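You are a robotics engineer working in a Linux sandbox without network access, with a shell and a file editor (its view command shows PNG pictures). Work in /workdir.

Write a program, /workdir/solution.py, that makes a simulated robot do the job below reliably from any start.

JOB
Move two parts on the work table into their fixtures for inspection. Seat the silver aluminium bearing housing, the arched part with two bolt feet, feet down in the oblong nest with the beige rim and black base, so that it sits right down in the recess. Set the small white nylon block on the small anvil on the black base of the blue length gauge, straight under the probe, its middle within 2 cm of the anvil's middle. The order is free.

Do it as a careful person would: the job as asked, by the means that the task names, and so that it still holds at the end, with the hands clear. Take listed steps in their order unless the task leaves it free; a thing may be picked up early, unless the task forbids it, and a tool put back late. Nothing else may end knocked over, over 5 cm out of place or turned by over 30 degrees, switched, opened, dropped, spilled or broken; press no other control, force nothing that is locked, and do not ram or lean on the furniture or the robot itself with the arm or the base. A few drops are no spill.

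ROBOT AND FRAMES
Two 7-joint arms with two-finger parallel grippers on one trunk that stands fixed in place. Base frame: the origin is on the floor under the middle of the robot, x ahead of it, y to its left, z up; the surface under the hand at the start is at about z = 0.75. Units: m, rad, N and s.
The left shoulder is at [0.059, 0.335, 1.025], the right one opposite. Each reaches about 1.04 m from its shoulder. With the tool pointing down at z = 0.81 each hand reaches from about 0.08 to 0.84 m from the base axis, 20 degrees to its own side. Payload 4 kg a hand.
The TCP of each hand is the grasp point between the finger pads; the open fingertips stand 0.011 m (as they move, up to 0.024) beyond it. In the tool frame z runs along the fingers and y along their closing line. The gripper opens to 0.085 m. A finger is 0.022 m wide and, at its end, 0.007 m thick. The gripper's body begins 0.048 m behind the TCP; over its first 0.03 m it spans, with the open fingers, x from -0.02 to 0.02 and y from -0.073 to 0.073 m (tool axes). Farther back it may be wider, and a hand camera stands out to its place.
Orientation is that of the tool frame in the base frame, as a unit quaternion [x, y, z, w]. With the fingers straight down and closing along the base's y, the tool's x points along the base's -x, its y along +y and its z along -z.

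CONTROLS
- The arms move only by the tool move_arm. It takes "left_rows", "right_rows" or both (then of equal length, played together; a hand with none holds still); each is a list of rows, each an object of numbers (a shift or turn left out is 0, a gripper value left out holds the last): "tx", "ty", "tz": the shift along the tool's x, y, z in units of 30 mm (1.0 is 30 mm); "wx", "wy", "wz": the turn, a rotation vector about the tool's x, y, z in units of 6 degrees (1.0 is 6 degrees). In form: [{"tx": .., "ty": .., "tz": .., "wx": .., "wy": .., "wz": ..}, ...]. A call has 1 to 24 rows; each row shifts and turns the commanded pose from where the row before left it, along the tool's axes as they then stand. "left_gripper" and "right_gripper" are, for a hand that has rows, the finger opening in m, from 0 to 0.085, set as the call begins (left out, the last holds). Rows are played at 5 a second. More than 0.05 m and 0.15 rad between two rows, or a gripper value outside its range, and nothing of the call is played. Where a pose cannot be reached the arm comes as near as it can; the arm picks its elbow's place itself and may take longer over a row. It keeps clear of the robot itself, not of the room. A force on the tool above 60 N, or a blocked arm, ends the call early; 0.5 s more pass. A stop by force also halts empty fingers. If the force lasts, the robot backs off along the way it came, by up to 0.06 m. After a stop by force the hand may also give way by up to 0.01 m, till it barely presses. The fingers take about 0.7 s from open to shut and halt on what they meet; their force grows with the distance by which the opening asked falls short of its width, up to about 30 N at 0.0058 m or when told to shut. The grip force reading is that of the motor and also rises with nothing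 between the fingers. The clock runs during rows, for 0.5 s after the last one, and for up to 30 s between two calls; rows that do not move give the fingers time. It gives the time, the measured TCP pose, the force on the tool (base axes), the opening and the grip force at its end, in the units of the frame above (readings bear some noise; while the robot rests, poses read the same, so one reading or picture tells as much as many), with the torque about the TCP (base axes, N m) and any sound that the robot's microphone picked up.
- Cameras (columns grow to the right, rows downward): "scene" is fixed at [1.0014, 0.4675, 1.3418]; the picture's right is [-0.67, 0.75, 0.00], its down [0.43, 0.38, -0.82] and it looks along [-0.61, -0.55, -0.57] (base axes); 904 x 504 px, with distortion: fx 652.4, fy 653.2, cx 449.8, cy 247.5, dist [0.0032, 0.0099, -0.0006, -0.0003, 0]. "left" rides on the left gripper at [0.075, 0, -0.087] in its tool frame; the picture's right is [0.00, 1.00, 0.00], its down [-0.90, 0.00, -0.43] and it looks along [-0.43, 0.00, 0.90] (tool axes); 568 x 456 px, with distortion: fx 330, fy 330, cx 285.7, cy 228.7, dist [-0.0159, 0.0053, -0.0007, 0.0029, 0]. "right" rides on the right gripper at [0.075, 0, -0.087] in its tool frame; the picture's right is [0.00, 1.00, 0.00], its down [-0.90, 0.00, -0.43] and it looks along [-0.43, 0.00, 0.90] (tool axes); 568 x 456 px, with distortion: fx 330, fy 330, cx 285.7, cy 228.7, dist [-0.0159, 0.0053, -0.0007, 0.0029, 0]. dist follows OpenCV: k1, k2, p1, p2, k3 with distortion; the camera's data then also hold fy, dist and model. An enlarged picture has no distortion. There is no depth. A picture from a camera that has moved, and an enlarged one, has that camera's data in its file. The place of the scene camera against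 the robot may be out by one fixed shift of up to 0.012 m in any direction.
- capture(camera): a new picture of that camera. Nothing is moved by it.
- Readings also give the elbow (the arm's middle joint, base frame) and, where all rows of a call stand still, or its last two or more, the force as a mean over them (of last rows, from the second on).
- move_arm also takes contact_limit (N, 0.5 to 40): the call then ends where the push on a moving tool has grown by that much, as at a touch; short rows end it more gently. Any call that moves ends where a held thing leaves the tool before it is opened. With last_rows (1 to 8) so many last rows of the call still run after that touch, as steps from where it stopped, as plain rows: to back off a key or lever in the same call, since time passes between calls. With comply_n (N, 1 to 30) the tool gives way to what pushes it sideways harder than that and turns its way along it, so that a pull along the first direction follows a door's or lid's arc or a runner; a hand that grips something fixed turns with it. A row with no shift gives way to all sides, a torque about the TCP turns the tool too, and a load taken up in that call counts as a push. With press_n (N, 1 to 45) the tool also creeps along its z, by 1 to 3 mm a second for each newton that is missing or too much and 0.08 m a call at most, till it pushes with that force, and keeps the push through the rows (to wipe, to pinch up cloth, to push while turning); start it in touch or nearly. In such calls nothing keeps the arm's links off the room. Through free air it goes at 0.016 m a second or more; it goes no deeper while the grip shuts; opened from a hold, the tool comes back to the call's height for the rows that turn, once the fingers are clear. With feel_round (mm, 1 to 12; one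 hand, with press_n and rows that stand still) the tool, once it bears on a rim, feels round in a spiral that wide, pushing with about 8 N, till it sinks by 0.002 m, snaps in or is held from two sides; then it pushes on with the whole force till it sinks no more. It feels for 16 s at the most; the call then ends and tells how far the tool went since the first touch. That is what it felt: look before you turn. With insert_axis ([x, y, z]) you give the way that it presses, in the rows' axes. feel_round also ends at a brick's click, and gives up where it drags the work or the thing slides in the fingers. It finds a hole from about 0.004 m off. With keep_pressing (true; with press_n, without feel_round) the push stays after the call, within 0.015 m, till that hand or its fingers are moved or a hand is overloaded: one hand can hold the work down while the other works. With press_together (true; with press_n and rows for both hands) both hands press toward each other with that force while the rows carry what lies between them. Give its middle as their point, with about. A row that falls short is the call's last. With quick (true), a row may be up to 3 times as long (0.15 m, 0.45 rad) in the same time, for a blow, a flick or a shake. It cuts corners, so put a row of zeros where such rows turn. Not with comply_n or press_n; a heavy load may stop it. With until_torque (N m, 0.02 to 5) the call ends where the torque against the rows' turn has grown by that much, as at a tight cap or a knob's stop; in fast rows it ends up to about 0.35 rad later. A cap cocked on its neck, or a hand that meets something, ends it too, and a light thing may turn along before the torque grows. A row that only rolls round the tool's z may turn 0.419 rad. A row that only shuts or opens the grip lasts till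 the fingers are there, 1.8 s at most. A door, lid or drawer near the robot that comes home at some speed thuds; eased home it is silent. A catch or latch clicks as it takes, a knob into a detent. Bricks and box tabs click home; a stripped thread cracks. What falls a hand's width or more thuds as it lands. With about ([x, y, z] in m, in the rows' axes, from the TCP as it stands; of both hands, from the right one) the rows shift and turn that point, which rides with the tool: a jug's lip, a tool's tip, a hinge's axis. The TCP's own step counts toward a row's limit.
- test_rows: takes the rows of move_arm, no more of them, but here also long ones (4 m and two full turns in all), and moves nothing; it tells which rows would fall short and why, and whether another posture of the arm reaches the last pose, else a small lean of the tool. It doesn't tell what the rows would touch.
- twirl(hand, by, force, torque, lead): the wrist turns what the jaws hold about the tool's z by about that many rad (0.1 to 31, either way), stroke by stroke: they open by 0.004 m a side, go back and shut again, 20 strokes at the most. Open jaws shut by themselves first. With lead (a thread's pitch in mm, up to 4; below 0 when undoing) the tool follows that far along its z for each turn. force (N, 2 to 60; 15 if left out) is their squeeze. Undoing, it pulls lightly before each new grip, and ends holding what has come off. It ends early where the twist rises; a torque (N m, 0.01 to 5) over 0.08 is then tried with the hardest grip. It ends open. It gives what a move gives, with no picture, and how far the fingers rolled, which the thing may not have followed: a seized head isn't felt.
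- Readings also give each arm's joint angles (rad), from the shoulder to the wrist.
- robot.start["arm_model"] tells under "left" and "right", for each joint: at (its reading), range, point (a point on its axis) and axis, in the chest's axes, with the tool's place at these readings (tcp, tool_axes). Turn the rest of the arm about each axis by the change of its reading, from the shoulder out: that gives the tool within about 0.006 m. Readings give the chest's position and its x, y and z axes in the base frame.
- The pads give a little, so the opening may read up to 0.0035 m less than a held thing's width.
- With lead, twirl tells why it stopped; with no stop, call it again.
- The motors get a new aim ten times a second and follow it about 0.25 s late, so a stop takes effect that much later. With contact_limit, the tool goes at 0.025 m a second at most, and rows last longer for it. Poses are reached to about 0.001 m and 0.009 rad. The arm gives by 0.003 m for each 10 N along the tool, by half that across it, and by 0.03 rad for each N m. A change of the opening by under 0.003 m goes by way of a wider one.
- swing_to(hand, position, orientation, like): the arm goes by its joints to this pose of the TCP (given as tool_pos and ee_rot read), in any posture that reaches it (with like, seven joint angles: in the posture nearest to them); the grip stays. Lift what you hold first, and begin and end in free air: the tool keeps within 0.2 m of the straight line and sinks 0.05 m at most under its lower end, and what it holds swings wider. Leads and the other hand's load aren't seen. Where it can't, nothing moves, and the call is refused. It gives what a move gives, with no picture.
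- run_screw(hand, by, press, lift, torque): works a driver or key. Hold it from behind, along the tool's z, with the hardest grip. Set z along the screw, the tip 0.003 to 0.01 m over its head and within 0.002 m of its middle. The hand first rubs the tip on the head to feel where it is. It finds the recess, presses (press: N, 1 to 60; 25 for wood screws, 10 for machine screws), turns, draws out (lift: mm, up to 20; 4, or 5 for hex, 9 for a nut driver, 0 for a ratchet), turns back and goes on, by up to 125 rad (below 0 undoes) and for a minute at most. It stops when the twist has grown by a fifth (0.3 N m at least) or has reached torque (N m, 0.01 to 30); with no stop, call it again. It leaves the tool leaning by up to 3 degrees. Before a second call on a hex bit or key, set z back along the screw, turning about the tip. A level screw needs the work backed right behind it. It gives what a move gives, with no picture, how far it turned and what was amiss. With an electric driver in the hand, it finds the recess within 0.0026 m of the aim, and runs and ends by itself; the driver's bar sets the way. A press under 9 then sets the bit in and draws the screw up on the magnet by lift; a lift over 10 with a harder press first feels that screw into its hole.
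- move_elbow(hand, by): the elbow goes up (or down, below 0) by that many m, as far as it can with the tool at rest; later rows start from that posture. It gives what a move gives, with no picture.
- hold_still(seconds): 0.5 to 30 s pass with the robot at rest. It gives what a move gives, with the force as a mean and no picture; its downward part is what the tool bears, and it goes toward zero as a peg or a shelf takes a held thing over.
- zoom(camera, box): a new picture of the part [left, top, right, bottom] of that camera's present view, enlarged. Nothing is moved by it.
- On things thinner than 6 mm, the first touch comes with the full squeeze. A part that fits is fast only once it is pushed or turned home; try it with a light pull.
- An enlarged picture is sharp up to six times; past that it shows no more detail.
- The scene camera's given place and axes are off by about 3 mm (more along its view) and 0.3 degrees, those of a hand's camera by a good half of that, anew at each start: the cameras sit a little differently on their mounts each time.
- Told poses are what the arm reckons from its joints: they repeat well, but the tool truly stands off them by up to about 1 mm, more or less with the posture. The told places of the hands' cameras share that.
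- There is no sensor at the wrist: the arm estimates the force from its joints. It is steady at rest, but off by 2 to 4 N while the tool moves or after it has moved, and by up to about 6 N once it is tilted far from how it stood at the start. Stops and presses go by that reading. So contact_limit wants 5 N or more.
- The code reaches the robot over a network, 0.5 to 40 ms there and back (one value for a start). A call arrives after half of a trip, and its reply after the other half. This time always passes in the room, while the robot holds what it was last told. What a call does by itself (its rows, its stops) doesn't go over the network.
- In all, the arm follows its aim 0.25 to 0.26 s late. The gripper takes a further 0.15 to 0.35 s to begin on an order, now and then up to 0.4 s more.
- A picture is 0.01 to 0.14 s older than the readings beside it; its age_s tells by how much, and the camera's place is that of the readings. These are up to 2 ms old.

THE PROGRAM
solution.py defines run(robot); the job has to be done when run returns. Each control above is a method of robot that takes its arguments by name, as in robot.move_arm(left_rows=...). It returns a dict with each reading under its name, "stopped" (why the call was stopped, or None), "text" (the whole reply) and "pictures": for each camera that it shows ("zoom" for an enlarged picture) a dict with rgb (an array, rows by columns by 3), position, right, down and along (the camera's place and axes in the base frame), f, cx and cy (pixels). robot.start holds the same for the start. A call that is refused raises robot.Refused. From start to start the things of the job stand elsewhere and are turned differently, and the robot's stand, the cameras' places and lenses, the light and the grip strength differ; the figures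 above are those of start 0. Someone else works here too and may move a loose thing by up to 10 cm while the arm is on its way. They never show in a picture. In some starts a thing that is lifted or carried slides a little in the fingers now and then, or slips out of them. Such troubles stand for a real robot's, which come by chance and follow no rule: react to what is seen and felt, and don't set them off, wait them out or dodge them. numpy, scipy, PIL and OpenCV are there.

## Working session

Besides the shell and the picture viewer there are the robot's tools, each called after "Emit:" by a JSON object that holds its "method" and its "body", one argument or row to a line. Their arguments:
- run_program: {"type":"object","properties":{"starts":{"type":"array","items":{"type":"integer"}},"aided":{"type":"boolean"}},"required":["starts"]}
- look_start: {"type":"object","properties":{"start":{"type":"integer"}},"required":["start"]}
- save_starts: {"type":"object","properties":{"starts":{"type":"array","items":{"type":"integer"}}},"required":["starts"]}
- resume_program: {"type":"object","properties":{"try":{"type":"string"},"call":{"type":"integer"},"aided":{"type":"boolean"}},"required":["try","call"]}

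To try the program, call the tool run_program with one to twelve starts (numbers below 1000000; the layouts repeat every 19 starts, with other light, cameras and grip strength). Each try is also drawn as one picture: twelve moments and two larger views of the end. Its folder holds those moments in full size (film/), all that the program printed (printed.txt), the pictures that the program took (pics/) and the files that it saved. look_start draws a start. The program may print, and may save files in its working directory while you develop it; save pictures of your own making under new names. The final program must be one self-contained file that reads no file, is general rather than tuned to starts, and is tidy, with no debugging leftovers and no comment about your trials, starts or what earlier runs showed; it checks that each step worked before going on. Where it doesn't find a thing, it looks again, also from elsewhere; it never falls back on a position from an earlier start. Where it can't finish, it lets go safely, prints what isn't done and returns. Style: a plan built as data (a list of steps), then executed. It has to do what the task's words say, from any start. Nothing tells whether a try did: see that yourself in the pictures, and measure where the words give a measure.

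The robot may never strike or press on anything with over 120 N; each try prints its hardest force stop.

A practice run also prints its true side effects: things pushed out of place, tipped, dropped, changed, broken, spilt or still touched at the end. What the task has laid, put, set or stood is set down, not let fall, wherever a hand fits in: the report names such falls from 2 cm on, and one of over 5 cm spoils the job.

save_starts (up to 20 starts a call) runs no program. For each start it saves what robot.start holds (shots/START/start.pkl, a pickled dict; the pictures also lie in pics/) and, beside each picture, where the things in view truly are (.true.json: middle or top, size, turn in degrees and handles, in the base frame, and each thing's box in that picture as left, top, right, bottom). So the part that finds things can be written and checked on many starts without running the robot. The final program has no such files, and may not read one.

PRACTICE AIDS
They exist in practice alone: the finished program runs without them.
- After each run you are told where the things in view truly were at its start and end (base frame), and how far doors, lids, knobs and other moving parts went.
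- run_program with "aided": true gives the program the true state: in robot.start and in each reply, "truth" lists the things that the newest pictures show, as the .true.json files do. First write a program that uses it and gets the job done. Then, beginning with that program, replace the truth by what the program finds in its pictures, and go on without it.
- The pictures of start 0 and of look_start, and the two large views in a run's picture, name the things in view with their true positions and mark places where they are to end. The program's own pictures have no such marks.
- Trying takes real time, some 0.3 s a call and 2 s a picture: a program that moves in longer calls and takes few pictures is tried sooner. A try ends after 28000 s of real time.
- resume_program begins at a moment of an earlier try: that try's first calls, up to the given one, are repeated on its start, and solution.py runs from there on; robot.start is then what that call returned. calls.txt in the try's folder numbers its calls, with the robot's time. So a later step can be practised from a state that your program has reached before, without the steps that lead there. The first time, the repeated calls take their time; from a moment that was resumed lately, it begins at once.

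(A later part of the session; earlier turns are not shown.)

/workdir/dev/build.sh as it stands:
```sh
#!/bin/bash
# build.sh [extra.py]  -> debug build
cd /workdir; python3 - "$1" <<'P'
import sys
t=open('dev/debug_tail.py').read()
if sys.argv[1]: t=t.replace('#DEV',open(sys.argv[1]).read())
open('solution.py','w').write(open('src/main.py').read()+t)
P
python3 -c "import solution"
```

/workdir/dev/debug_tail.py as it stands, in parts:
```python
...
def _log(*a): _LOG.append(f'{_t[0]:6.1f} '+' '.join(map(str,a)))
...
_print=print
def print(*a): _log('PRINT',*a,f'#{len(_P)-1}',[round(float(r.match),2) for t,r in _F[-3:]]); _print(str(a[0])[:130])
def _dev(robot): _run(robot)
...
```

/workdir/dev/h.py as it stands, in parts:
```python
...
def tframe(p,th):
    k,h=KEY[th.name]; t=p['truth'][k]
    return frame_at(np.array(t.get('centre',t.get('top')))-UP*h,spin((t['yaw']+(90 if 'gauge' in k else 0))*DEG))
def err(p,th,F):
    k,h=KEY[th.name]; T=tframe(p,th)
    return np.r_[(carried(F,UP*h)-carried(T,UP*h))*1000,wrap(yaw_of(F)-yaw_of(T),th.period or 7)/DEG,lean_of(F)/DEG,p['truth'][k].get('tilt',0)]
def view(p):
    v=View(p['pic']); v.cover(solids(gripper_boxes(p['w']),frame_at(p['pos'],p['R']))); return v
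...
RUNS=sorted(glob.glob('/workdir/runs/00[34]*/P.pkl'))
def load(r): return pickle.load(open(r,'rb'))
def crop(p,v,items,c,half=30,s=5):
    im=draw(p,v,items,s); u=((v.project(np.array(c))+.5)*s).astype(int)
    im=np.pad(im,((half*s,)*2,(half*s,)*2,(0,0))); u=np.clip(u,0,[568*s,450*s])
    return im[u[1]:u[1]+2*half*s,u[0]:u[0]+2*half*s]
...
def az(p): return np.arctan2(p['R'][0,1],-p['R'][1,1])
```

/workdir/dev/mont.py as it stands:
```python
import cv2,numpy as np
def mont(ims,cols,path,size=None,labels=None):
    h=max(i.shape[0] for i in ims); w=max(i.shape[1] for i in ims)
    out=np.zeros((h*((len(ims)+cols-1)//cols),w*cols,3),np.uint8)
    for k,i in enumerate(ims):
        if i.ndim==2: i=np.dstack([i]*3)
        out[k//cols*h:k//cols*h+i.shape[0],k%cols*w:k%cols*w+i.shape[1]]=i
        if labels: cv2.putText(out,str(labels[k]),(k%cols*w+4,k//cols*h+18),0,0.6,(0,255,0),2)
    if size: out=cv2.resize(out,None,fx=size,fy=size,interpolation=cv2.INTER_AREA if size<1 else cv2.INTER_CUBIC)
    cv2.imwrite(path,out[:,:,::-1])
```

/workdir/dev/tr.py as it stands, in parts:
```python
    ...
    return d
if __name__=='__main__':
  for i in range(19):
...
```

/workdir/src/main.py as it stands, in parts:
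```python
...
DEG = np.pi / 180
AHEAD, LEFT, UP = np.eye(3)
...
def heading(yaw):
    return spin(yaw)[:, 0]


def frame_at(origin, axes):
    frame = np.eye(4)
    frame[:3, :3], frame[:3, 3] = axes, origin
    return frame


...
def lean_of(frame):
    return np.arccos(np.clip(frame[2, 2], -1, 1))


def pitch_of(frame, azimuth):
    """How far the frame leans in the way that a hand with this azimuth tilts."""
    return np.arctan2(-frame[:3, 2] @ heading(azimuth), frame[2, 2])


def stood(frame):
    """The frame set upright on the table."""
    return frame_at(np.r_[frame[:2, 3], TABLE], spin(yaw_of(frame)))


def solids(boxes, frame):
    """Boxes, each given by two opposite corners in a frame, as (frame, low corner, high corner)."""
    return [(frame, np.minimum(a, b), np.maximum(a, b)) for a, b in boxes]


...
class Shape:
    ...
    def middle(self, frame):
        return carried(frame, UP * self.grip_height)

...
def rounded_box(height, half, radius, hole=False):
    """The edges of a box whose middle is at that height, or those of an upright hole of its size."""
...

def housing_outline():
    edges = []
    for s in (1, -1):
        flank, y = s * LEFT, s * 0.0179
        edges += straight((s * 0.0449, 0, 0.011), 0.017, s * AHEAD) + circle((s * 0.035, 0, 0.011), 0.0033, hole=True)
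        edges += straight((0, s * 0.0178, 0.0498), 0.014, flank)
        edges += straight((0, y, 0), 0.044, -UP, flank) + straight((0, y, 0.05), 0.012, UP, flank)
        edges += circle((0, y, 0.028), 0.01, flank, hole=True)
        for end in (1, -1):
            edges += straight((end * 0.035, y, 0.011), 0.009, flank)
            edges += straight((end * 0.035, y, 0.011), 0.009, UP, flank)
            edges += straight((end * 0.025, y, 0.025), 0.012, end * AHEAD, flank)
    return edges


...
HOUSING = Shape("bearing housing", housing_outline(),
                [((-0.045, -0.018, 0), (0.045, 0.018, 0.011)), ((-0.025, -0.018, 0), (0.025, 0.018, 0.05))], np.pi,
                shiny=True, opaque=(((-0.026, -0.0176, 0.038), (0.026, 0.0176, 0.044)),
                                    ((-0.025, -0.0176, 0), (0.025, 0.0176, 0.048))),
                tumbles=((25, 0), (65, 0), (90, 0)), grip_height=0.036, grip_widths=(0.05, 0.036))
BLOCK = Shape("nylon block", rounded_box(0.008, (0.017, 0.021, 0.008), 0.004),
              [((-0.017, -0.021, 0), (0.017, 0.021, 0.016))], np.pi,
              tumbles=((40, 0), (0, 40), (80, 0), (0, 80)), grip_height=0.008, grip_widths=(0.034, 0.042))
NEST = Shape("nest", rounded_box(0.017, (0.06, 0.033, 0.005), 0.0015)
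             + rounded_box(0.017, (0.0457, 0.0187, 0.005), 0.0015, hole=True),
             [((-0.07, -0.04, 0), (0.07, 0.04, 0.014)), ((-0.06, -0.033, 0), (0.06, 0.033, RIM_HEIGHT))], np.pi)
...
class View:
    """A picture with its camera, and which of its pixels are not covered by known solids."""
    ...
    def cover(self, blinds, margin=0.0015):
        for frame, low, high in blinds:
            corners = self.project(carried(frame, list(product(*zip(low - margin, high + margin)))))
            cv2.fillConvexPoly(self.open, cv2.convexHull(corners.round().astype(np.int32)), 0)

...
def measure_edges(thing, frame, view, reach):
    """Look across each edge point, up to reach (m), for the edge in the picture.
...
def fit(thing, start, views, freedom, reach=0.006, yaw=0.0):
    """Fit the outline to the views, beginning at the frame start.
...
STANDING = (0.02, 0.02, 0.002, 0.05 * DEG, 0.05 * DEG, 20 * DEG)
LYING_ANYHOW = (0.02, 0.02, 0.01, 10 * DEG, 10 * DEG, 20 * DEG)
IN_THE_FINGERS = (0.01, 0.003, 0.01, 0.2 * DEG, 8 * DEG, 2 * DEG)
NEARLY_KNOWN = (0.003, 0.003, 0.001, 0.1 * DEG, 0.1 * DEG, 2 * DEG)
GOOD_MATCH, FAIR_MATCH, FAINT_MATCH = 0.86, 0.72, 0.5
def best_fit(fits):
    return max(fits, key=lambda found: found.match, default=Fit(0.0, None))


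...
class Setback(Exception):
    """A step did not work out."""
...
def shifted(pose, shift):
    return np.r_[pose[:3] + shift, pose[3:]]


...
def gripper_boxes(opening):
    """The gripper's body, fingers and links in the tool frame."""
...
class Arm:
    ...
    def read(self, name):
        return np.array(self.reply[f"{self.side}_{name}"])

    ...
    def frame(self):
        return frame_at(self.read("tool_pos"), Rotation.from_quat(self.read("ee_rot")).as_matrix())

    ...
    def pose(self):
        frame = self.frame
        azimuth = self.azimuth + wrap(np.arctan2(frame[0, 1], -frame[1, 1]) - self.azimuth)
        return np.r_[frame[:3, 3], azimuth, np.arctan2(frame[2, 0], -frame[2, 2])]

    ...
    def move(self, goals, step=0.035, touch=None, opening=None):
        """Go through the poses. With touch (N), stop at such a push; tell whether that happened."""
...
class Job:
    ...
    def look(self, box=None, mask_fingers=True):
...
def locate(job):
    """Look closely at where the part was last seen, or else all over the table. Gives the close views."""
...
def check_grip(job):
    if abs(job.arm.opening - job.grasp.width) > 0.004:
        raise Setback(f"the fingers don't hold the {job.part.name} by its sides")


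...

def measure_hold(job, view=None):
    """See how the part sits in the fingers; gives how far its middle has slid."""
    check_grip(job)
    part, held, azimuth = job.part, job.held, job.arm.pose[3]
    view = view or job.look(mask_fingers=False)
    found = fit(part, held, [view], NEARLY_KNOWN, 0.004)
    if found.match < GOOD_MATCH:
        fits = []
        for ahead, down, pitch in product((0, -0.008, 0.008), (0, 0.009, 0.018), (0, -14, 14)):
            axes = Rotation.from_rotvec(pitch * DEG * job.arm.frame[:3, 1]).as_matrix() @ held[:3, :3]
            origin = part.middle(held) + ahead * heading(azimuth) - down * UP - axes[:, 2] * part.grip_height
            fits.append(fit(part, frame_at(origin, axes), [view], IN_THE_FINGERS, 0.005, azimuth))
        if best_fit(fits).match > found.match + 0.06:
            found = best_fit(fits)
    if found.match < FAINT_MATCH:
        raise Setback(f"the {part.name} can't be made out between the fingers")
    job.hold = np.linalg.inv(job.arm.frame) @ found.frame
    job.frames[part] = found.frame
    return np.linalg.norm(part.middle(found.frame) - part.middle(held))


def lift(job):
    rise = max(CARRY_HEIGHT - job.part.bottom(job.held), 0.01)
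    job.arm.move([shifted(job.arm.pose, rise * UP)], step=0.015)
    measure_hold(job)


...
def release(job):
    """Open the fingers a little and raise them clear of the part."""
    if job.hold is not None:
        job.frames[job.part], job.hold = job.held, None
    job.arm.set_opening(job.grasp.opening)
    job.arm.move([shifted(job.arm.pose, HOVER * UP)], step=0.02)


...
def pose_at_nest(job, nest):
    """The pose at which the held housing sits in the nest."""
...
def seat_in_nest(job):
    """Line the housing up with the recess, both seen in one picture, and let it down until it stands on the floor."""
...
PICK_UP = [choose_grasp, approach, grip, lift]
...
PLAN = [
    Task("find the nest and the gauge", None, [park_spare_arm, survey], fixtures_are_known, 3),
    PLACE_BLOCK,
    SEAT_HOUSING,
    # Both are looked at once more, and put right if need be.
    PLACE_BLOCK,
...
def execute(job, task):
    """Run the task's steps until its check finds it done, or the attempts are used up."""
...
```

View /workdir/dev/a.png

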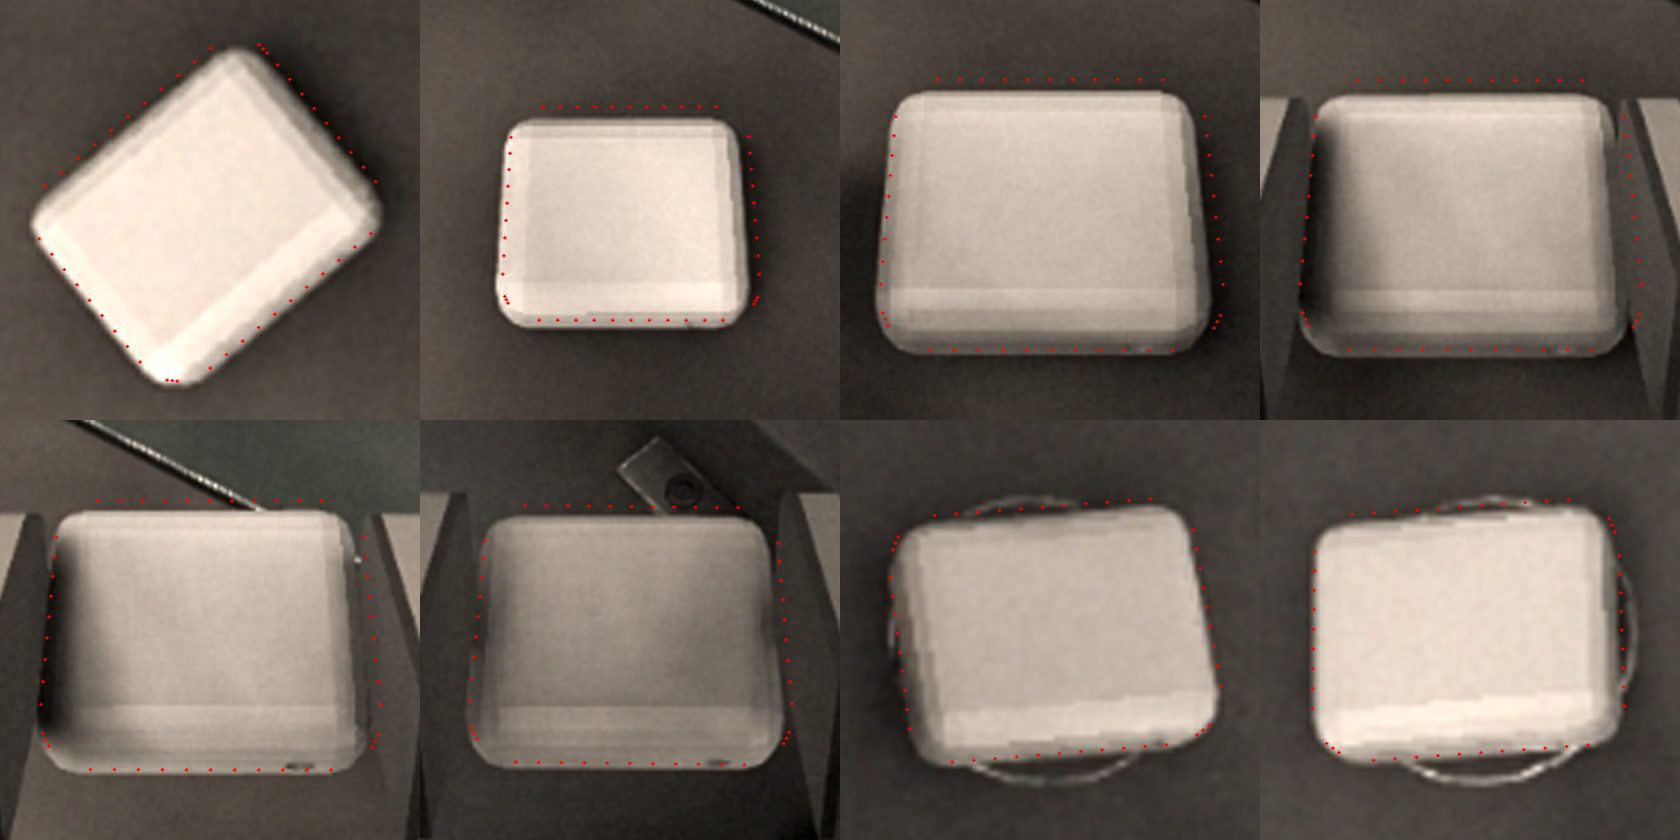

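```bash
cd /workdir; python3 - <<'E'
s=open('src/main.py').read()
s=s.replace('''def housing_outline():''','''def block_outline(radius=0.006):
    half = np.array([0.017, 0.021, 0.008])
    edges = rounded_box(half[2], half, radius)
    for angle, flat in product(np.arange(9, 360, 18) * DEG, (UP, -UP)):
        corner = UP * half[2] + (half - radius) * np.sign(heading(angle) + flat)
        edges += [(corner, heading(angle), flat, radius, False), (corner, flat, heading(angle), radius, False)]
    return edges


def housing_outline():''').replace("rounded_box(0.008, (0.017, 0.021, 0.008), 0.004),","block_outline(),")
open('src/main.py','w').write(s)
E
cd dev; cat > t10.py <<'E'
from h import *
import dataclasses
D=[]
for r in RUNS:
    P=load(r)
    for a,b in zip(P,P[1:]):
        if a['tag']=='b1' and b['tag']=='b2' and np.allclose(tframe(a,BLOCK),tframe(b,BLOCK)): D.append((a,b,view(a),view(b)))
for rad in (.004,.005,.0055,.006,.0065,.007):
    B=dataclasses.replace(BLOCK,outline=block_outline(rad)); o=[]
    for a,b,va,vb in D:
        f=fit(B,tframe(a,B),[va,vb],STANDING); f=fit(B,f.frame,[va,vb],LYING_ANYHOW,.002); mo,miss,c,s=measure_edges(B,f.frame,vb,.002)
        o.append([f.match,np.abs(miss).mean()*1000,pitch_of(f.frame,az(a))/DEG,lean_of(f.frame)/DEG,err(a,B,f.frame)[2]])
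    print(rad,np.mean(o,0),np.std(o,0))
E
python3 t10.py
```

```text
0.004 [ 0.97  0.21 -0.15  1.88 -3.9 ] [0.02 0.04 2.1  1.13 1.67]
0.005 [ 0.97  0.13 -0.56  1.32 -1.57] [0.01 0.05 1.54 1.09 1.71]
0.0055 [ 0.97  0.12 -0.8   1.29 -0.51] [0.01 0.04 1.47 1.16 1.69]
0.006 [ 0.97  0.13 -0.38  2.21  0.44] [0.01 0.05 2.63 1.61 1.71]
0.0065 [0.97 0.16 0.46 3.42 1.3 ] [0.01 0.04 3.64 1.67 1.73]
0.007 [0.97 0.19 1.17 4.3  2.1 ] [0.   0.05 4.36 1.75 1.8 ]
```

```bash
cd /workdir; python3 - <<'E'
s=open('src/main.py').read()
s=s.replace('''def block_outline(radius=0.006):
    half = np.array([0.017, 0.021, 0.008])''','''def block_outline():
    half, radius = np.array([0.017, 0.021, 0.008]), 0.0055''')
open('src/main.py','w').write(s)
E
cd dev; cat > t11.py <<'E'
from h import *
import dataclasses,main
D=[]
def tf(p): return frame_at(p['pos'],p['R'])
for r in RUNS:
    P=load(r); bias=None
    for a,b in zip(P,P[1:]):
        if a['tag']=='b1' and b['tag']=='b2' and np.allclose(tframe(a,BLOCK),tframe(b,BLOCK)):
            f=fit(BLOCK,tframe(a,BLOCK),[view(a),view(b)],STANDING); bias=a['R'].T@err(a,BLOCK,f.frame)[:3]/1000
        if b['tag']=='b3': hold=np.linalg.inv(tf(b))@tframe(b,BLOCK)
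        if b['tag'] in('b3','b4','b5') and b['w']>.03:
            v=View(b['pic']); v.origin-=b['R']@bias; D.append((r[14:-6],b,v,tf(b)@hold))
def held(p,v,H,cut,thr=.88):
    o=BLOCK.outline; y=H[:3,:3].T@p['R'][:,1]
    B=dataclasses.replace(BLOCK,outline=o[(np.abs(o['out']@y)<cut)&(np.abs(o['face']@y)<cut)])
    f=fit(B,H,[v],(.003,.003,.002,.1*DEG,2*DEG,2*DEG),.004,az(p)); m0=f.match
    if f.match<thr:
        fits=[]
        for ahead, down, pitch in product((0, -0.008, 0.008), (0, 0.009, 0.018), (0, -14, 14)):
            axes = Rotation.from_rotvec(pitch * DEG * p['R'][:, 1]).as_matrix() @ H[:3, :3]
            origin = B.middle(H) + ahead * heading(az(p)) - down * UP - axes[:, 2] * B.grip_height
            fits.append(fit(B, frame_at(origin, axes), [v], IN_THE_FINGERS, 0.005, az(p)))
        if best_fit(fits).match>f.match+.06: f=best_fit(fits)
    return B,f,m0
if __name__=='__main__':
  for cut in (1.1,.999,.95):
    E=[];ims=[]
    for r,p,v,H in D:
        B,f,m0=held(p,v,H,cut); e=err(p,BLOCK,f.frame); E.append(np.r_[np.abs(e[:3]),abs(e[4]-e[5]),f.match])
        if cut==.95 and (np.abs(e[:3]).max()>1.5 or e[5]>2 or abs(e[4]-e[5])>3 or f.match<.8): print(r,p['tag'],round(m0,2),round(f.match,2),e.round(1),'slid',err(p,BLOCK,H)[:3]); ims.append(crop(p,v,[(B,f.frame)],B.middle(f.frame),70,2))
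    print(cut,len(E),np.mean(E,0),np.max(E,0))
  mont(ims[:18],6,'a.png')
E
python3 t11.py
```

```text
1.1 40 [2.26 1.67 5.13 4.23 0.76] [ 9.04 10.98 19.85 15.71  0.88]
0.999 40 [0.59 0.44 0.77 2.23 0.9 ] [ 1.62  1.65  2.92 20.45  0.93]
003_start16 b4 0.91 0.91 [-1.6 -0.1  0.1 -0.1  0.3  0. ] slid [-0.16 -0.18 -0.11]
004_start1 b4 0.92 0.92 [ 1.   1.6 -0.8  0.3  0.2  0. ] slid [ 0.21  0.62 -0.49]
004_start11 b4 0.91 0.91 [-1.2 -0.3  1.5  0.3  1.7 13. ] slid [-0.68  0.91  5.16]
004_start14 b3 0.79 0.79 [-0.1 -0.4  0.4 -0.4  0.2  0. ] slid [0. 0. 0.]
004_start15 b4 0.91 0.91 [-0.1  0.4  1.8  0.3  0.8  5. ] slid [ 0.02 -0.85  3.  ]
004_start15 b5 0.91 0.91 [-0.4  0.2  3.  -0.4  1.4  9. ] slid [ 0.   -0.78  5.8 ]
004_start17 b4 0.92 0.92 [-1.6  0.9 -0.2  0.1  0.6  1. ] slid [-0.92  0.62 -0.62]
004_start5 b4 0.91 0.91 [-1.6 -0.6 -0.4  0.   0.1  1. ] slid [-1.06 -0.69 -0.37]
004_start9 b4 0.92 0.92 [ 0.   0.6  2.9 -0.1  1.7 14. ] slid [-0.52  0.41  9.33]
004_start9 b5 0.92 0.92 [-0.1  0.5  2.5  0.4  1.8 14. ] slid [-0.37  0.12  8.91]
0.95 40 [0.56 0.43 0.75 1.47 0.91] [ 1.65  1.61  3.02 12.26  0.92]
```

View /workdir/dev/a.png

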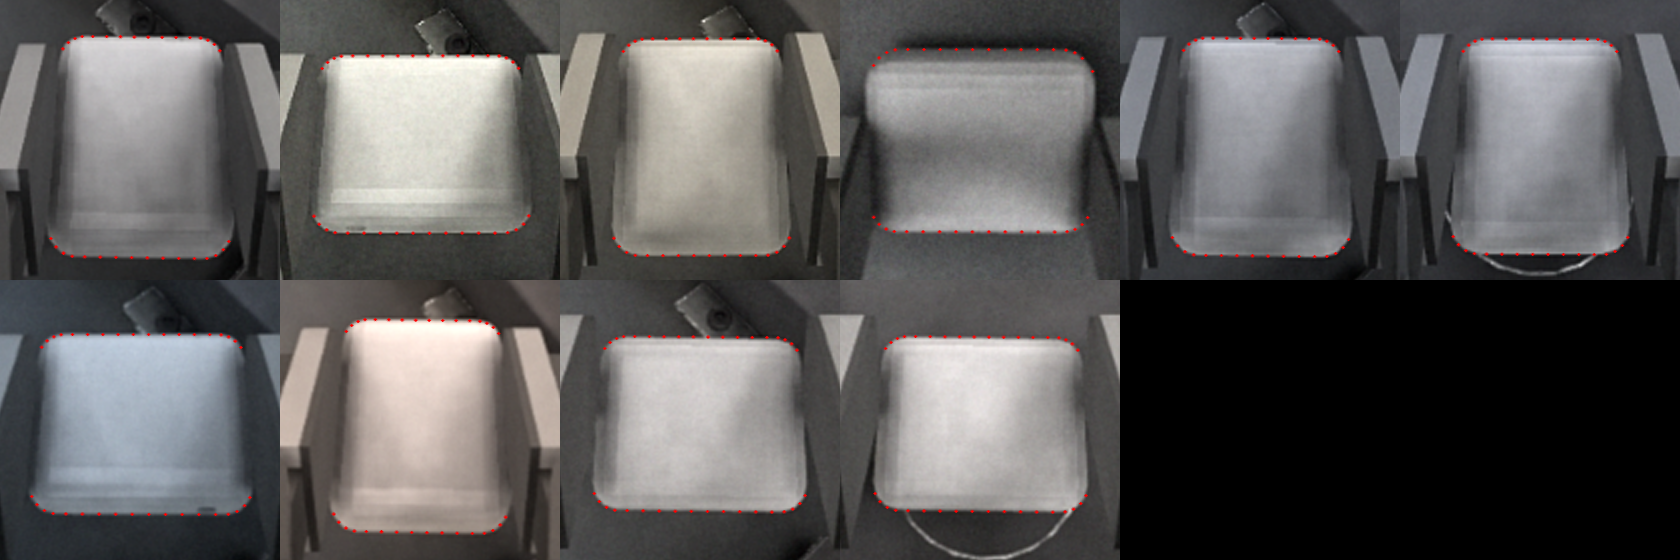

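```bash
cd /workdir; python3 - <<'E'
s=open('src/main.py').read()
a=s.index("def measure_hold"); b=s.index("def lift(")
s=s[:a]+'''def measure_hold(job, view=None):
    """See how the part sits in the fingers; gives how far its middle has slid."""
    check_grip(job)
    part, held, azimuth, closing = job.part, job.held, job.arm.pose[3], job.arm.frame[:3, 1]
    # Rounded sides fade into the pads' shadow, so they are left out.
    edges, sideways = part.outline, closing @ held[:3, :3]
    shaded = (edges["radius"] > 0) & (np.abs([edges["out"] @ sideways, edges["face"] @ sideways]).max(0) > 0.95)
    part = replace(part, outline=edges[~shaded])
    views = [view or job.look(mask_fingers=False)]
    found = fit(part, held, views, STILL_HELD, 0.004, azimuth)
    if found.match < GOOD_MATCH:
        fits = []
        for ahead, down, pitch in product((0, -0.008, 0.008), (0, 0.01, 0.02), (0, -14, 14)):
            axes = Rotation.from_rotvec(pitch * DEG * closing).as_matrix() @ held[:3, :3]
            origin = part.middle(held) + ahead * heading(azimuth) - down * UP - axes[:, 2] * part.grip_height
            fits.append(fit(part, frame_at(origin, axes), views, SLID, 0.005, azimuth))
        if best_fit(fits).match > found.match + 0.08:
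            found = best_fit(fits)
    if found.match < FAINT_MATCH:
        raise Setback(f"the {part.name} can't be made out between the fingers")
    job.hold = np.linalg.inv(job.arm.frame) @ found.frame
    job.frames[job.part] = found.frame
    return np.linalg.norm(part.middle(found.frame) - part.middle(held))


'''+s[b:]
s=s.replace("IN_THE_FINGERS = (0.01, 0.003, 0.01, 0.2 * DEG, 8 * DEG, 2 * DEG)\n","STILL_HELD = (0.003, 0.003, 0.002, 0.5 * DEG, 1 * DEG, 2 * DEG)\nSLID = (0.01, 0.003, 0.01, 3 * DEG, 8 * DEG, 2 * DEG)\n")
s=s.replace("import dataclass\n","import dataclass, replace\n")
open('src/main.py','w').write(s)
t=open('dev/debug_tail.py').read().replace("_print(str(a[0])[:130])","a[0]=='Done:' or _print(' '.join(map(str,a))[:130])")
open('dev/debug_tail.py','w').write(t)
E
cat > dev/x_small.py <<'E'
def _dev(robot):
    job=Job(robot); execute(job,PLAN[0]); job.part=HOUSING; locate(job)
    for s in PICK_UP+[carry_to_nest]: s(job)
    a=job.arm; base=a.pose; cmd=np.zeros(5); S=np.array([1000,1000,1000,1/DEG,1/DEG])
    def step(d,n=1,still=1,**kw):
        d=np.array(d)/S; cmd[:]+=d; p0=a.pose
        rows=a.rows([a.pose+d],np.linalg.norm(d[:3])/n*1.01+1e-9,1)+[{}]*still
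        a.reply=robot.move_arm(left_rows=rows,**kw); _log('X',d*S,kw,'moved',((a.pose-p0)*S).round(2),'err',((a.pose-base-cmd)*S).round(2),a.read('joint angles'))
    for i in range(3): step([0,0,0,0,0])
    for i in range(5): step([.3,0,0,0,0])
    for i in range(5): step([-.3,0,0,0,0])
    for i in range(4): step([0,.3,0,0,0])
    for i in range(4): step([0,0,0,.2,0])
    for i in range(6): step([0,0,-1.5,0,0])
    for i in range(3): step([0,0,6,0,0],3,contact_limit=8); step([0,0,-6,0,0],3,contact_limit=8)
    step([0,0,0,0,0],1,8)
    seat_in_nest(job); release(job)
E
dev/build.sh dev/x_small.py
```

```text
(no output)
```

Emit:
{"method": "run_program", "body": {
  "starts": [14],
  "aided": true
}}

```text
start 14: the program ran to its end; ended at 99 s after 88 calls; force stops 0; side effects: none; picture: runs/007_start14/film.png
truly, at the start (base frame, m): aluminium bearing housing middle [0.682, 0.215, 0.775], turned -173.0 degrees; housing nest top [0.68, -0.07, 0.762], turned -90.0 degrees; housing nest middle [0.68, -0.07, 0.761], turned -90.0 degrees; white nylon block middle [0.771, 0.31, 0.758], turned -177.0 degrees; gauge anvil top [0.75, -0.235, 0.785], turned -90.0 degrees; gauge probe middle [0.75, -0.235, 0.975], slid to 0.0 (shut 0.0, open 0.11); white measure button middle [0.656, -0.27, 0.776], slid to -0.0 (shut 0.0, open 0.004); red stop button middle [0.665, -0.45, 0.814], slid to -0.0 (shut 0.0, open 0.004); rusty spigot middle [0.637, 0.3, 0.765], turned -90.0 degrees; blue cycle button middle [0.665, -0.505, 0.814], slid to -0.0 (shut 0.0, open 0.004); steel spigot middle [0.627, 0.09, 0.765], turned -90.0 degrees; yellow reset button middle [0.724, -0.505, 0.814], slid to -0.0 (shut 0.0, open 0.004); hatch switch middle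 [0.665, -0.575, 0.822], turned to 0.0 degrees (shut 0.0, open 90.0)
truly, at the end (base frame, m): aluminium bearing housing middle [0.68, -0.07, 0.787], turned 90.0 degrees; housing nest top [0.68, -0.07, 0.762], turned -90.0 degrees; housing nest middle [0.68, -0.07, 0.761], turned -90.0 degrees; white nylon block middle [0.771, 0.31, 0.758], turned -177.0 degrees; gauge anvil top [0.75, -0.235, 0.785], turned -90.0 degrees; steel spigot middle [0.627, 0.09, 0.765], turned -90.0 degrees; gauge probe middle [0.75, -0.235, 0.975], slid to 0.0 (shut 0.0, open 0.11); white measure button middle [0.656, -0.27, 0.776], slid to -0.0 (shut 0.0, open 0.004); rusty spigot middle [0.637, 0.3, 0.765], turned -90.0 degrees; blue cycle button middle [0.665, -0.505, 0.814], slid to -0.0 (shut 0.0, open 0.004); third table drawer middle [0.47, -0.374, 0.63], slid to 0.0 (shut 0.0, open 0.34); hatch switch middle [0.665, -0.575, 0.822], turned to 0.0 degrees (shut 0.0, open 90.0); yellow reset button middle [0.724, -0.505, 0.814], slid to -0.0 (shut 0.0, open 0.004)
truly, parts that move: gauge probe slides from 0 (shut) to 110 (open) mm: 0 at the start, 0 to 0 on the way, 0 at the end; white measure button slides from 0 (shut) to 4 (open) mm: -0 at the start, -0 to -0 on the way, -0 at the end; red stop button slides from 0 (shut) to 4 (open) mm: -0 at the start, -0 to -0 on the way, -0 at the end; blue cycle button slides from 0 (shut) to 4 (open) mm: -0 at the start, -0 to -0 on the way, -0 at the end; yellow reset button slides from 0 (shut) to 4 (open) mm: -0 at the start, -0 to -0 on the way, -0 at the end; hatch switch turns from 0 (shut) to 90 (open) degrees: 0 at the start, 0 to 0 on the way, 0 at the end; green wheel button slides from 0 (shut) to 4 (open) mm: -0 at the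 start, -0 to -0 on the way, -0 at the end; second table drawer slides from 0 (shut) to 340 (open) mm: 0 at the start, 0 to 0 on the way, 0 at the end
```

```bash
cd /workdir; grep -E " X |MISS|PRINT|Error" runs/007_start14/log.txt | cut -c1-200
```

```text
  38.6 MISS [ -4.57 281.46  30.96  96.91  -0.56] m []
  44.9 X [0. 0. 0. 0. 0.] {} moved [0.1 0.  0.4 0.  0. ] err [0.1 0.  0.4 0.  0. ] [ 0.056  1.332 -1.213  0.815  0.757  1.117  0.874]
  45.8 X [0. 0. 0. 0. 0.] {} moved [ 0.2  -0.2   0.1   0.07 -0.18] err [ 0.3  -0.2   0.5   0.07 -0.18] [ 0.065  1.337 -1.213  0.791  0.75   1.14   0.881]
  46.8 X [0. 0. 0. 0. 0.] {} moved [-0.1   0.2  -0.6  -0.09  0.1 ] err [ 0.2   0.   -0.1  -0.02 -0.08] [ 0.056  1.332 -1.211  0.813  0.756  1.119  0.876]
  47.7 X [0.3 0.  0.  0.  0. ] {} moved [ 0.1   0.    0.1   0.12 -0.02] err [-0.   0.   0.   0.1 -0.1] [ 0.056  1.332 -1.211  0.813  0.756  1.119  0.876]
  48.6 X [0.3 0.  0.  0.  0. ] {} moved [ 0.9   0.6   0.1  -0.13  0.36] err [ 0.6   0.6   0.1  -0.03  0.26] [ 0.058  1.337 -1.215  0.799  0.75   1.129  0.883]
  49.6 X [0.3 0.  0.  0.  0. ] {} moved [0.1 0.1 0.3 0.  0. ] err [ 0.4   0.7   0.4  -0.03  0.26] [ 0.058  1.337 -1.215  0.799  0.75   1.129  0.883]
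  50.5 X [0.3 0.  0.  0.  0. ] {} moved [ 0.5  -1.1   0.    0.03 -0.26] err [ 0.6 -0.4  0.4  0.   0. ] [ 0.061  1.333 -1.211  0.801  0.754  1.124  0.88 ]
  51.5 X [0.3 0.  0.  0.  0. ] {} moved [0.1 0.1 0.1 0.  0. ] err [ 0.4 -0.3  0.5  0.   0. ] [ 0.061  1.333 -1.211  0.801  0.754  1.124  0.88 ]
  52.4 X [-0.3  0.   0.   0.   0. ] {} moved [-0.2   0.9  -0.5   0.05  0.08] err [0.5  0.6  0.   0.05 0.08] [ 0.059  1.337 -1.215  0.798  0.749  1.131  0.885]
  53.4 X [-0.3  0.   0.   0.   0. ] {} moved [-0.1 -0.3  0.3  0.   0. ] err [0.7  0.3  0.3  0.05 0.08] [ 0.059  1.337 -1.215  0.796  0.749  1.131  0.885]
  54.3 X [-0.3  0.   0.   0.   0. ] {} moved [-0.1  -0.2   0.3  -0.13 -0.26] err [ 0.9   0.1   0.6  -0.08 -0.18] [ 0.059  1.332 -1.21   0.805  0.754  1.124  0.88 ]
  55.2 X [-0.3  0.   0.   0.   0. ] {} moved [ 0.   0.1 -0.2  0.   0. ] err [ 1.2   0.2   0.4  -0.08 -0.18] [ 0.059  1.333 -1.21   0.805  0.754  1.124  0.88 ]
  56.2 X [-0.3  0.   0.   0.   0. ] {} moved [-1.3   0.   -0.4  -0.05  0.34] err [ 0.2   0.2   0.   -0.13  0.16] [ 0.058  1.335 -1.213  0.803  0.749  1.127  0.881]
  57.1 X [0.  0.3 0.  0.  0. ] {} moved [0.  0.  0.1 0.  0. ] err [ 0.2  -0.1   0.1  -0.13  0.16] [ 0.058  1.335 -1.213  0.805  0.749  1.127  0.881]
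  58.0 X [0.  0.3 0.  0.  0. ] {} moved [ 0.5   0.3   0.5   0.2  -0.33] err [ 0.7  -0.1   0.6   0.08 -0.18] [ 0.059  1.332 -1.208  0.808  0.754  1.124  0.878]
  59.1 X [0.  0.3 0.  0.  0. ] {} moved [-0.4  0.2 -0.1  0.   0. ] err [ 0.3  -0.2   0.5   0.08 -0.18] [ 0.058  1.332 -1.21   0.81   0.754  1.124  0.878]
  60.0 X [0.  0.3 0.  0.  0. ] {} moved [ 0.1   0.5  -0.7  -0.13  0.16] err [ 0.4   0.   -0.2  -0.05 -0.02] [ 0.056  1.335 -1.211  0.805  0.749  1.127  0.881]
  61.0 X [0.  0.  0.  0.2 0. ] {} moved [0.  0.1 0.1 0.  0. ] err [ 0.4   0.1  -0.1  -0.25 -0.02] [ 0.056  1.335 -1.211  0.805  0.749  1.127  0.881]
  61.9 X [0.  0.  0.  0.2 0. ] {} moved [-0.1  -0.1   0.3   0.62 -0.23] err [ 0.3   0.    0.2   0.17 -0.25] [ 0.054  1.328 -1.204  0.82   0.754  1.114  0.864]
  62.9 X [0.  0.  0.  0.2 0. ] {} moved [ 0.  -0.1 -0.1  0.   0. ] err [ 0.3  -0.1   0.1  -0.03 -0.25] [ 0.054  1.328 -1.204  0.82   0.754  1.114  0.864]
  63.8 X [0.  0.  0.  0.2 0. ] {} moved [ 0.3   0.2   0.3   0.43 -0.02] err [ 0.6   0.1   0.4   0.2  -0.27] [ 0.052  1.325 -1.201  0.827  0.756  1.107  0.852]
  64.7 X [ 0.   0.  -1.5  0.   0. ] {} moved [-0.1  -0.3  -1.7   0.03  0.19] err [ 0.5  -0.2   0.2   0.23 -0.08] [ 0.052  1.332 -1.204  0.82   0.75   1.112  0.859]
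  65.7 X [ 0.   0.  -1.5  0.   0. ] {} moved [-0.1 -0.2 -1.6  0.   0. ] err [ 0.4  -0.4   0.1   0.23 -0.08] [ 0.052  1.333 -1.203  0.82   0.75   1.108  0.859]
  66.6 X [ 0.   0.  -1.5  0.   0. ] {} moved [ 0.2   0.9  -1.2  -0.14  0.16] err [0.6  0.5  0.4  0.09 0.08] [ 0.045  1.33  -1.201  0.843  0.757  1.087  0.853]
  67.5 X [ 0.   0.  -1.5  0.   0. ] {} moved [-0.1  -0.1  -2.1   0.18  0.08] err [ 0.5   0.4  -0.2   0.27  0.16] [ 0.045  1.332 -1.199  0.845  0.757  1.084  0.855]
  68.5 X [ 0.   0.  -1.5  0.   0. ] {} moved [ 0.3   0.   -0.8  -0.03 -0.24] err [ 0.8   0.4   0.5   0.23 -0.08] [ 0.052  1.339 -1.199  0.822  0.75   1.103  0.86 ]
  69.4 X [ 0.   0.  -1.5  0.   0. ] {} moved [ 0.1 -0.1 -1.9  0.   0. ] err [ 0.9   0.3   0.1   0.23 -0.08] [ 0.052  1.34  -1.199  0.822  0.752  1.101  0.862]
  70.8 X [0. 0. 6. 0. 0.] {'contact_limit': 8} moved [-0.1   0.1   5.5   0.03  0.08] err [ 0.8   0.4  -0.4   0.27  0.  ] [ 0.047  1.328 -1.197  0.841  0.754  1.089  0.855]
  72.1 X [ 0.  0. -6.  0.  0.] {'contact_limit': 8} moved [-0.2   0.   -5.5  -0.13 -0.18] err [ 0.6   0.4   0.1   0.13 -0.18] [ 0.052  1.339 -1.196  0.824  0.749  1.1    0.862]
  73.5 X [0. 0. 6. 0. 0.] {'contact_limit': 8} moved [0.2  0.   5.4  0.03 0.08] err [ 0.8   0.4  -0.5   0.17 -0.1 ] [ 0.047  1.326 -1.194  0.84   0.75   1.089  0.857]
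  74.8 X [ 0.  0. -6.  0.  0.] {'contact_limit': 8} moved [-0.5   0.3  -5.1  -0.03 -0.08] err [ 0.3   0.7   0.4   0.13 -0.18] [ 0.051  1.347 -1.223  0.822  0.778  1.112  0.85 ]
  76.1 X [0. 0. 6. 0. 0.] {'contact_limit': 8} moved [ 0.5  -0.8   5.9   0.03  0.08] err [ 0.8  -0.1   0.3   0.17 -0.1 ] [ 0.047  1.335 -1.222  0.836  0.78   1.101  0.845]
  77.5 X [ 0.  0. -6.  0.  0.] {'contact_limit': 8} moved [-0.6   0.1  -5.9  -0.05  0.17] err [0.2  0.   0.4  0.12 0.08] [ 0.045  1.346 -1.222  0.834  0.777  1.098  0.85 ]
  79.8 X [0. 0. 0. 0. 0.] {} moved [0.  0.1 0.2 0.  0. ] err [0.2  0.1  0.6  0.12 0.08] [ 0.045  1.346 -1.222  0.834  0.777  1.098  0.85 ]
  79.8 MISS [ 2.3  -0.29 23.46  1.21  0.7 ] m [0.94]
  81.5 MISS [ 0.31  0.87 13.75 -0.18  0.2 ] m [0.94]
  82.5 MISS [-0.51  0.27 12.81 -0.23  0.38] m [0.96]
  83.5 MISS [ 0.58  0.21 13.88  0.21 -0.19] m [0.96]
  84.6 MISS [-0.41 -0.49 13.07  0.25 -0.09] m [0.96]
  85.6 MISS [ 0.47 -0.29 14.15 -0.35  0.17] m [0.96]
  86.6 MISS [ 0.05  0.89 13.51  0.21 -0.06] m [0.96]
  87.6 MISS [-0.42 -0.84 13.58  0.16 -0.04] m [0.96]
  88.6 MISS [-0.12  0.56 12.74 -0.29  0.3 ] m [0.96]
  89.6 MISS [-0.1   0.04 14.05  0.22 -0.01] m [0.96]
  91.5 MISS [ 0.36 -0.21  8.18 -0.04  0.37] m [0.96]
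  92.7 MISS [-0.72 -0.76 13.12  0.08  0.07] m [0.96]
  93.7 MISS [ 0.27  0.32 13.76  0.15  0.52] m [0.96]
  96.4 MISS [ 0.24  0.23 -0.34 -0.    0.5 ] m [0.94]
```

```bash
cd /workdir; cat > dev/x_ins.py <<'E'
def _dev(robot):
    job=Job(robot); execute(job,PLAN[0]); job.part=HOUSING; locate(job)
    for s in PICK_UP+[carry_to_nest]: s(job)
    a=job.arm; S=np.array([1000,1000,1000,1/DEG,1/DEG]); rng=np.random.default_rng(1)
    def miss():
        view = job.look(box=[100, 125, 472, 425], mask_fingers=False)
        measure_hold(job, view)
        view.cover(solids(HOUSING.boxes, job.held) + solids(gripper_boxes(job.arm.opening), job.arm.frame))
        match, nest = fit(NEST, job.frames[NEST], [view], NEARLY_KNOWN, reach=0.005); job.frames[NEST] = stood(nest)
        return a.pose-pose_at_nest(job, nest)
    m=miss()
    for k in range(24):
        seated=a.pose-m; hov=shifted(seated,.013*UP); mode='0AB'[k%3]
        a.move([np.r_[a.pose[:2],hov[2],a.pose[3:]],hov],step=.004)
        for g in (.6,.4): a.move([a.pose+g*(hov-a.pose)])
        off=heading(rng.uniform(0,7))*(0 if mode=='0' else .001)
        m0=miss()
        a.move([shifted(a.pose,off),shifted(a.pose,off-.016*UP)],step=.001,touch=8); m=miss()
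        _log('X',mode,'before',(m0*S).round(1),'after',(m*S).round(1))
        if m[2]>.003:
            t=_t[0]
            if mode in 'A0':
                a.reply=robot.move_arm(left_rows=[{}]*2,press_n=8,feel_round=2,insert_axis=(-a.frame[2,:3]).tolist()); txt={k:v for k,v in a.reply.items() if not k.startswith(('left_','right_','chest')) and k not in('text','truth','time')}
            else:
                side=shifted(a.pose,-1.3*np.r_[m[:2],0]-.001*UP); side[3]-=m[3]
                a.move([side],step=.0004); a.move([shifted(a.pose,-.011*UP)],step=.001,touch=8); txt=''
            m=miss(); _log('X    then',(m*S).round(1),round(_t[0]-t,1),txt)
    seat_in_nest(job); release(job)
E
dev/build.sh dev/x_ins.py
```

```text
(no output)
```

Emit:
{"method": "run_program", "body": {
  "starts": [14,18],
  "aided": true
}}

```text
start 14: the program ran to its end; ended at 292 s after 204 calls; force stops 0; side effects: none; picture: runs/008_start14/film.png
truly, at the start (base frame, m): aluminium bearing housing middle [0.682, 0.215, 0.775], turned -173.0 degrees; housing nest top [0.68, -0.07, 0.762], turned -90.0 degrees; housing nest middle [0.68, -0.07, 0.761], turned -90.0 degrees; white nylon block middle [0.771, 0.31, 0.758], turned -177.0 degrees; gauge anvil top [0.75, -0.235, 0.785], turned -90.0 degrees; gauge probe middle [0.75, -0.235, 0.975], slid to 0.0 (shut 0.0, open 0.11); white measure button middle [0.656, -0.27, 0.776], slid to -0.0 (shut 0.0, open 0.004); red stop button middle [0.665, -0.45, 0.814], slid to -0.0 (shut 0.0, open 0.004); rusty spigot middle [0.637, 0.3, 0.765], turned -90.0 degrees; blue cycle button middle [0.665, -0.505, 0.814], slid to -0.0 (shut 0.0, open 0.004); steel spigot middle [0.627, 0.09, 0.765], turned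 -90.0 degrees; yellow reset button middle [0.724, -0.505, 0.814], slid to -0.0 (shut 0.0, open 0.004); hatch switch middle [0.665, -0.575, 0.822], turned to 0.0 degrees (shut 0.0, open 90.0)
truly, at the end (base frame, m): aluminium bearing housing middle [0.68, -0.07, 0.787], turned 90.0 degrees; housing nest top [0.68, -0.07, 0.762], turned -90.0 degrees; housing nest middle [0.68, -0.07, 0.761], turned -90.0 degrees; white nylon block middle [0.771, 0.31, 0.758], turned -177.0 degrees; gauge anvil top [0.75, -0.235, 0.785], turned -90.0 degrees; steel spigot middle [0.627, 0.09, 0.765], turned -90.0 degrees; white measure button middle [0.656, -0.27, 0.776], slid to -0.0 (shut 0.0, open 0.004); gauge probe middle [0.75, -0.235, 0.975], slid to 0.0 (shut 0.0, open 0.11); rusty spigot middle [0.637, 0.3, 0.765], turned -90.0 degrees; blue cycle button middle [0.665, -0.505, 0.814], slid to -0.0 (shut 0.0, open 0.004); third table drawer middle [0.47, -0.374, 0.63], slid to 0.0 (shut 0.0, open 0.34); hatch switch middle [0.665, -0.575, 0.822], turned to 0.0 degrees (shut 0.0, open 90.0); yellow reset button middle [0.724, -0.505, 0.814], slid to -0.0 (shut 0.0, open 0.004)
truly, parts that move: gauge probe slides from 0 (shut) to 110 (open) mm: 0 at the start, 0 to 0 on the way, 0 at the end; white measure button slides from 0 (shut) to 4 (open) mm: -0 at the start, -0 to -0 on the way, -0 at the end; red stop button slides from 0 (shut) to 4 (open) mm: -0 at the start, -0 to -0 on the way, -0 at the end; blue cycle button slides from 0 (shut) to 4 (open) mm: -0 at the start, -0 to -0 on the way, -0 at the end; yellow reset button slides from 0 (shut) to 4 (open) mm: -0 at the start, -0 to -0 on the way, -0 at the end; hatch switch turns from 0 (shut) to 90 (open)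 degrees: 0 at the start, 0 to 0 on the way, 0 at the end; green wheel button slides from 0 (shut) to 4 (open) mm: -0 at the start, -0 to -0 on the way, -0 at the end; second table drawer slides from 0 (shut) to 340 (open) mm: 0 at the start, 0 to 0 on the way, 0 at the end

start 18: the program crashed; ended at 102 s after 66 calls; force stops 0; side effects: housing is still touched; picture: runs/008_start18/film.png
truly, at the start (base frame, m): aluminium bearing housing middle [0.55, 0.229, 0.775], turned -177.0 degrees; housing nest top [0.63, -0.02, 0.762], turned -90.0 degrees; housing nest middle [0.63, -0.02, 0.761], turned -90.0 degrees; white nylon block middle [0.97, 0.279, 0.758], turned 72.0 degrees; gauge anvil top [0.7, -0.185, 0.785], turned -90.0 degrees; gauge probe middle [0.7, -0.185, 0.975], slid to 0.0 (shut 0.0, open 0.11); rusty spigot middle [0.621, 0.35, 0.765], turned -90.0 degrees; white measure button middle [0.606, -0.22, 0.776], slid to -0.0 (shut 0.0, open 0.004); steel spigot middle [0.611, 0.14, 0.765], turned -90.0 degrees; red stop button middle [0.615, -0.4, 0.814], slid to -0.0 (shut 0.0, open 0.004); blue cycle button middle [0.615, -0.455, 0.814], slid to -0.0 (shut 0.0, open 0.004)
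truly, at the end (base frame, m): aluminium bearing housing middle [0.63, -0.02, 0.788], turned 90.0 degrees; housing nest top [0.63, -0.02, 0.762], turned -90.0 degrees; housing nest middle [0.63, -0.02, 0.761], turned -90.0 degrees; white nylon block middle [0.97, 0.279, 0.758], turned 72.0 degrees; gauge anvil top [0.7, -0.185, 0.785], turned -90.0 degrees; white measure button middle [0.606, -0.22, 0.776], slid to -0.0 (shut 0.0, open 0.004); gauge probe middle [0.7, -0.185, 0.975], slid to 0.0 (shut 0.0, open 0.11); green wheel button middle [0.615, -0.345, 0.814], slid to -0.0 (shut 0.0, open 0.004); blue cycle button middle [0.615, -0.455, 0.814], slid to -0.0 (shut 0.0, open 0.004); hatch switch middle [0.615, -0.525, 0.822], turned to 0.0 degrees (shut 0.0, open 90.0); third table drawer middle [0.42, -0.324, 0.63], slid to 0.0 (shut 0.0, open 0.34); chuck switch middle [0.615, -0.605, 0.822], turned to 0.0 degrees (shut 0.0, open 90.0); yellow reset button middle [0.674, -0.455, 0.814], slid to -0.0 (shut 0.0, open 0.004)
truly, parts that move: gauge probe slides from 0 (shut) to 110 (open) mm: 0 at the start, 0 to 0 on the way, 0 at the end; white measure button slides from 0 (shut) to 4 (open) mm: -0 at the start, -0 to -0 on the way, -0 at the end; red stop button slides from 0 (shut) to 4 (open) mm: -0 at the start, -0 to -0 on the way, -0 at the end; blue cycle button slides from 0 (shut) to 4 (open) mm: -0 at the start, -0 to -0 on the way, -0 at the end; hatch switch turns from 0 (shut) to 90 (open) degrees: 0 at the start, 0 to 0 on the way, 0 at the end; yellow reset button slides from 0 (shut) to 4 (open) mm: -0 at the start, -0 to -0 on the way, -0 at the end; green wheel button slides from 0 (shut) to 4 (open) mm: -0 at the start, -0 to -0 on the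 way, -0 at the end; chuck switch turns from 0 (shut) to 90 (open) degrees: 0 at the start, 0 to 0 on the way, 0 at the end
Traceback (most recent call last):
  File "solution.py", line 1149, in run
    try: _dev(_Proxy(robot))
         ~~~~^^^^^^^^^^^^^^^
  File "solution.py", line 1136, in _dev
    a.move([shifted(a.pose,off),shifted(a.pose,off-.016*UP)],step=.001,touch=8); m=miss()
    ~~~~~~^^^^^^^^^^^^^^^^^^^^^^^^^^^^^^^^^^^^^^^^^^^^^^^^^^^^^^^^^^^^^^^^^^^^^
  File "solution.py", line 545, in move
    raise Setback("the arm fell short")
<run_path>.Setback: the arm fell short
```

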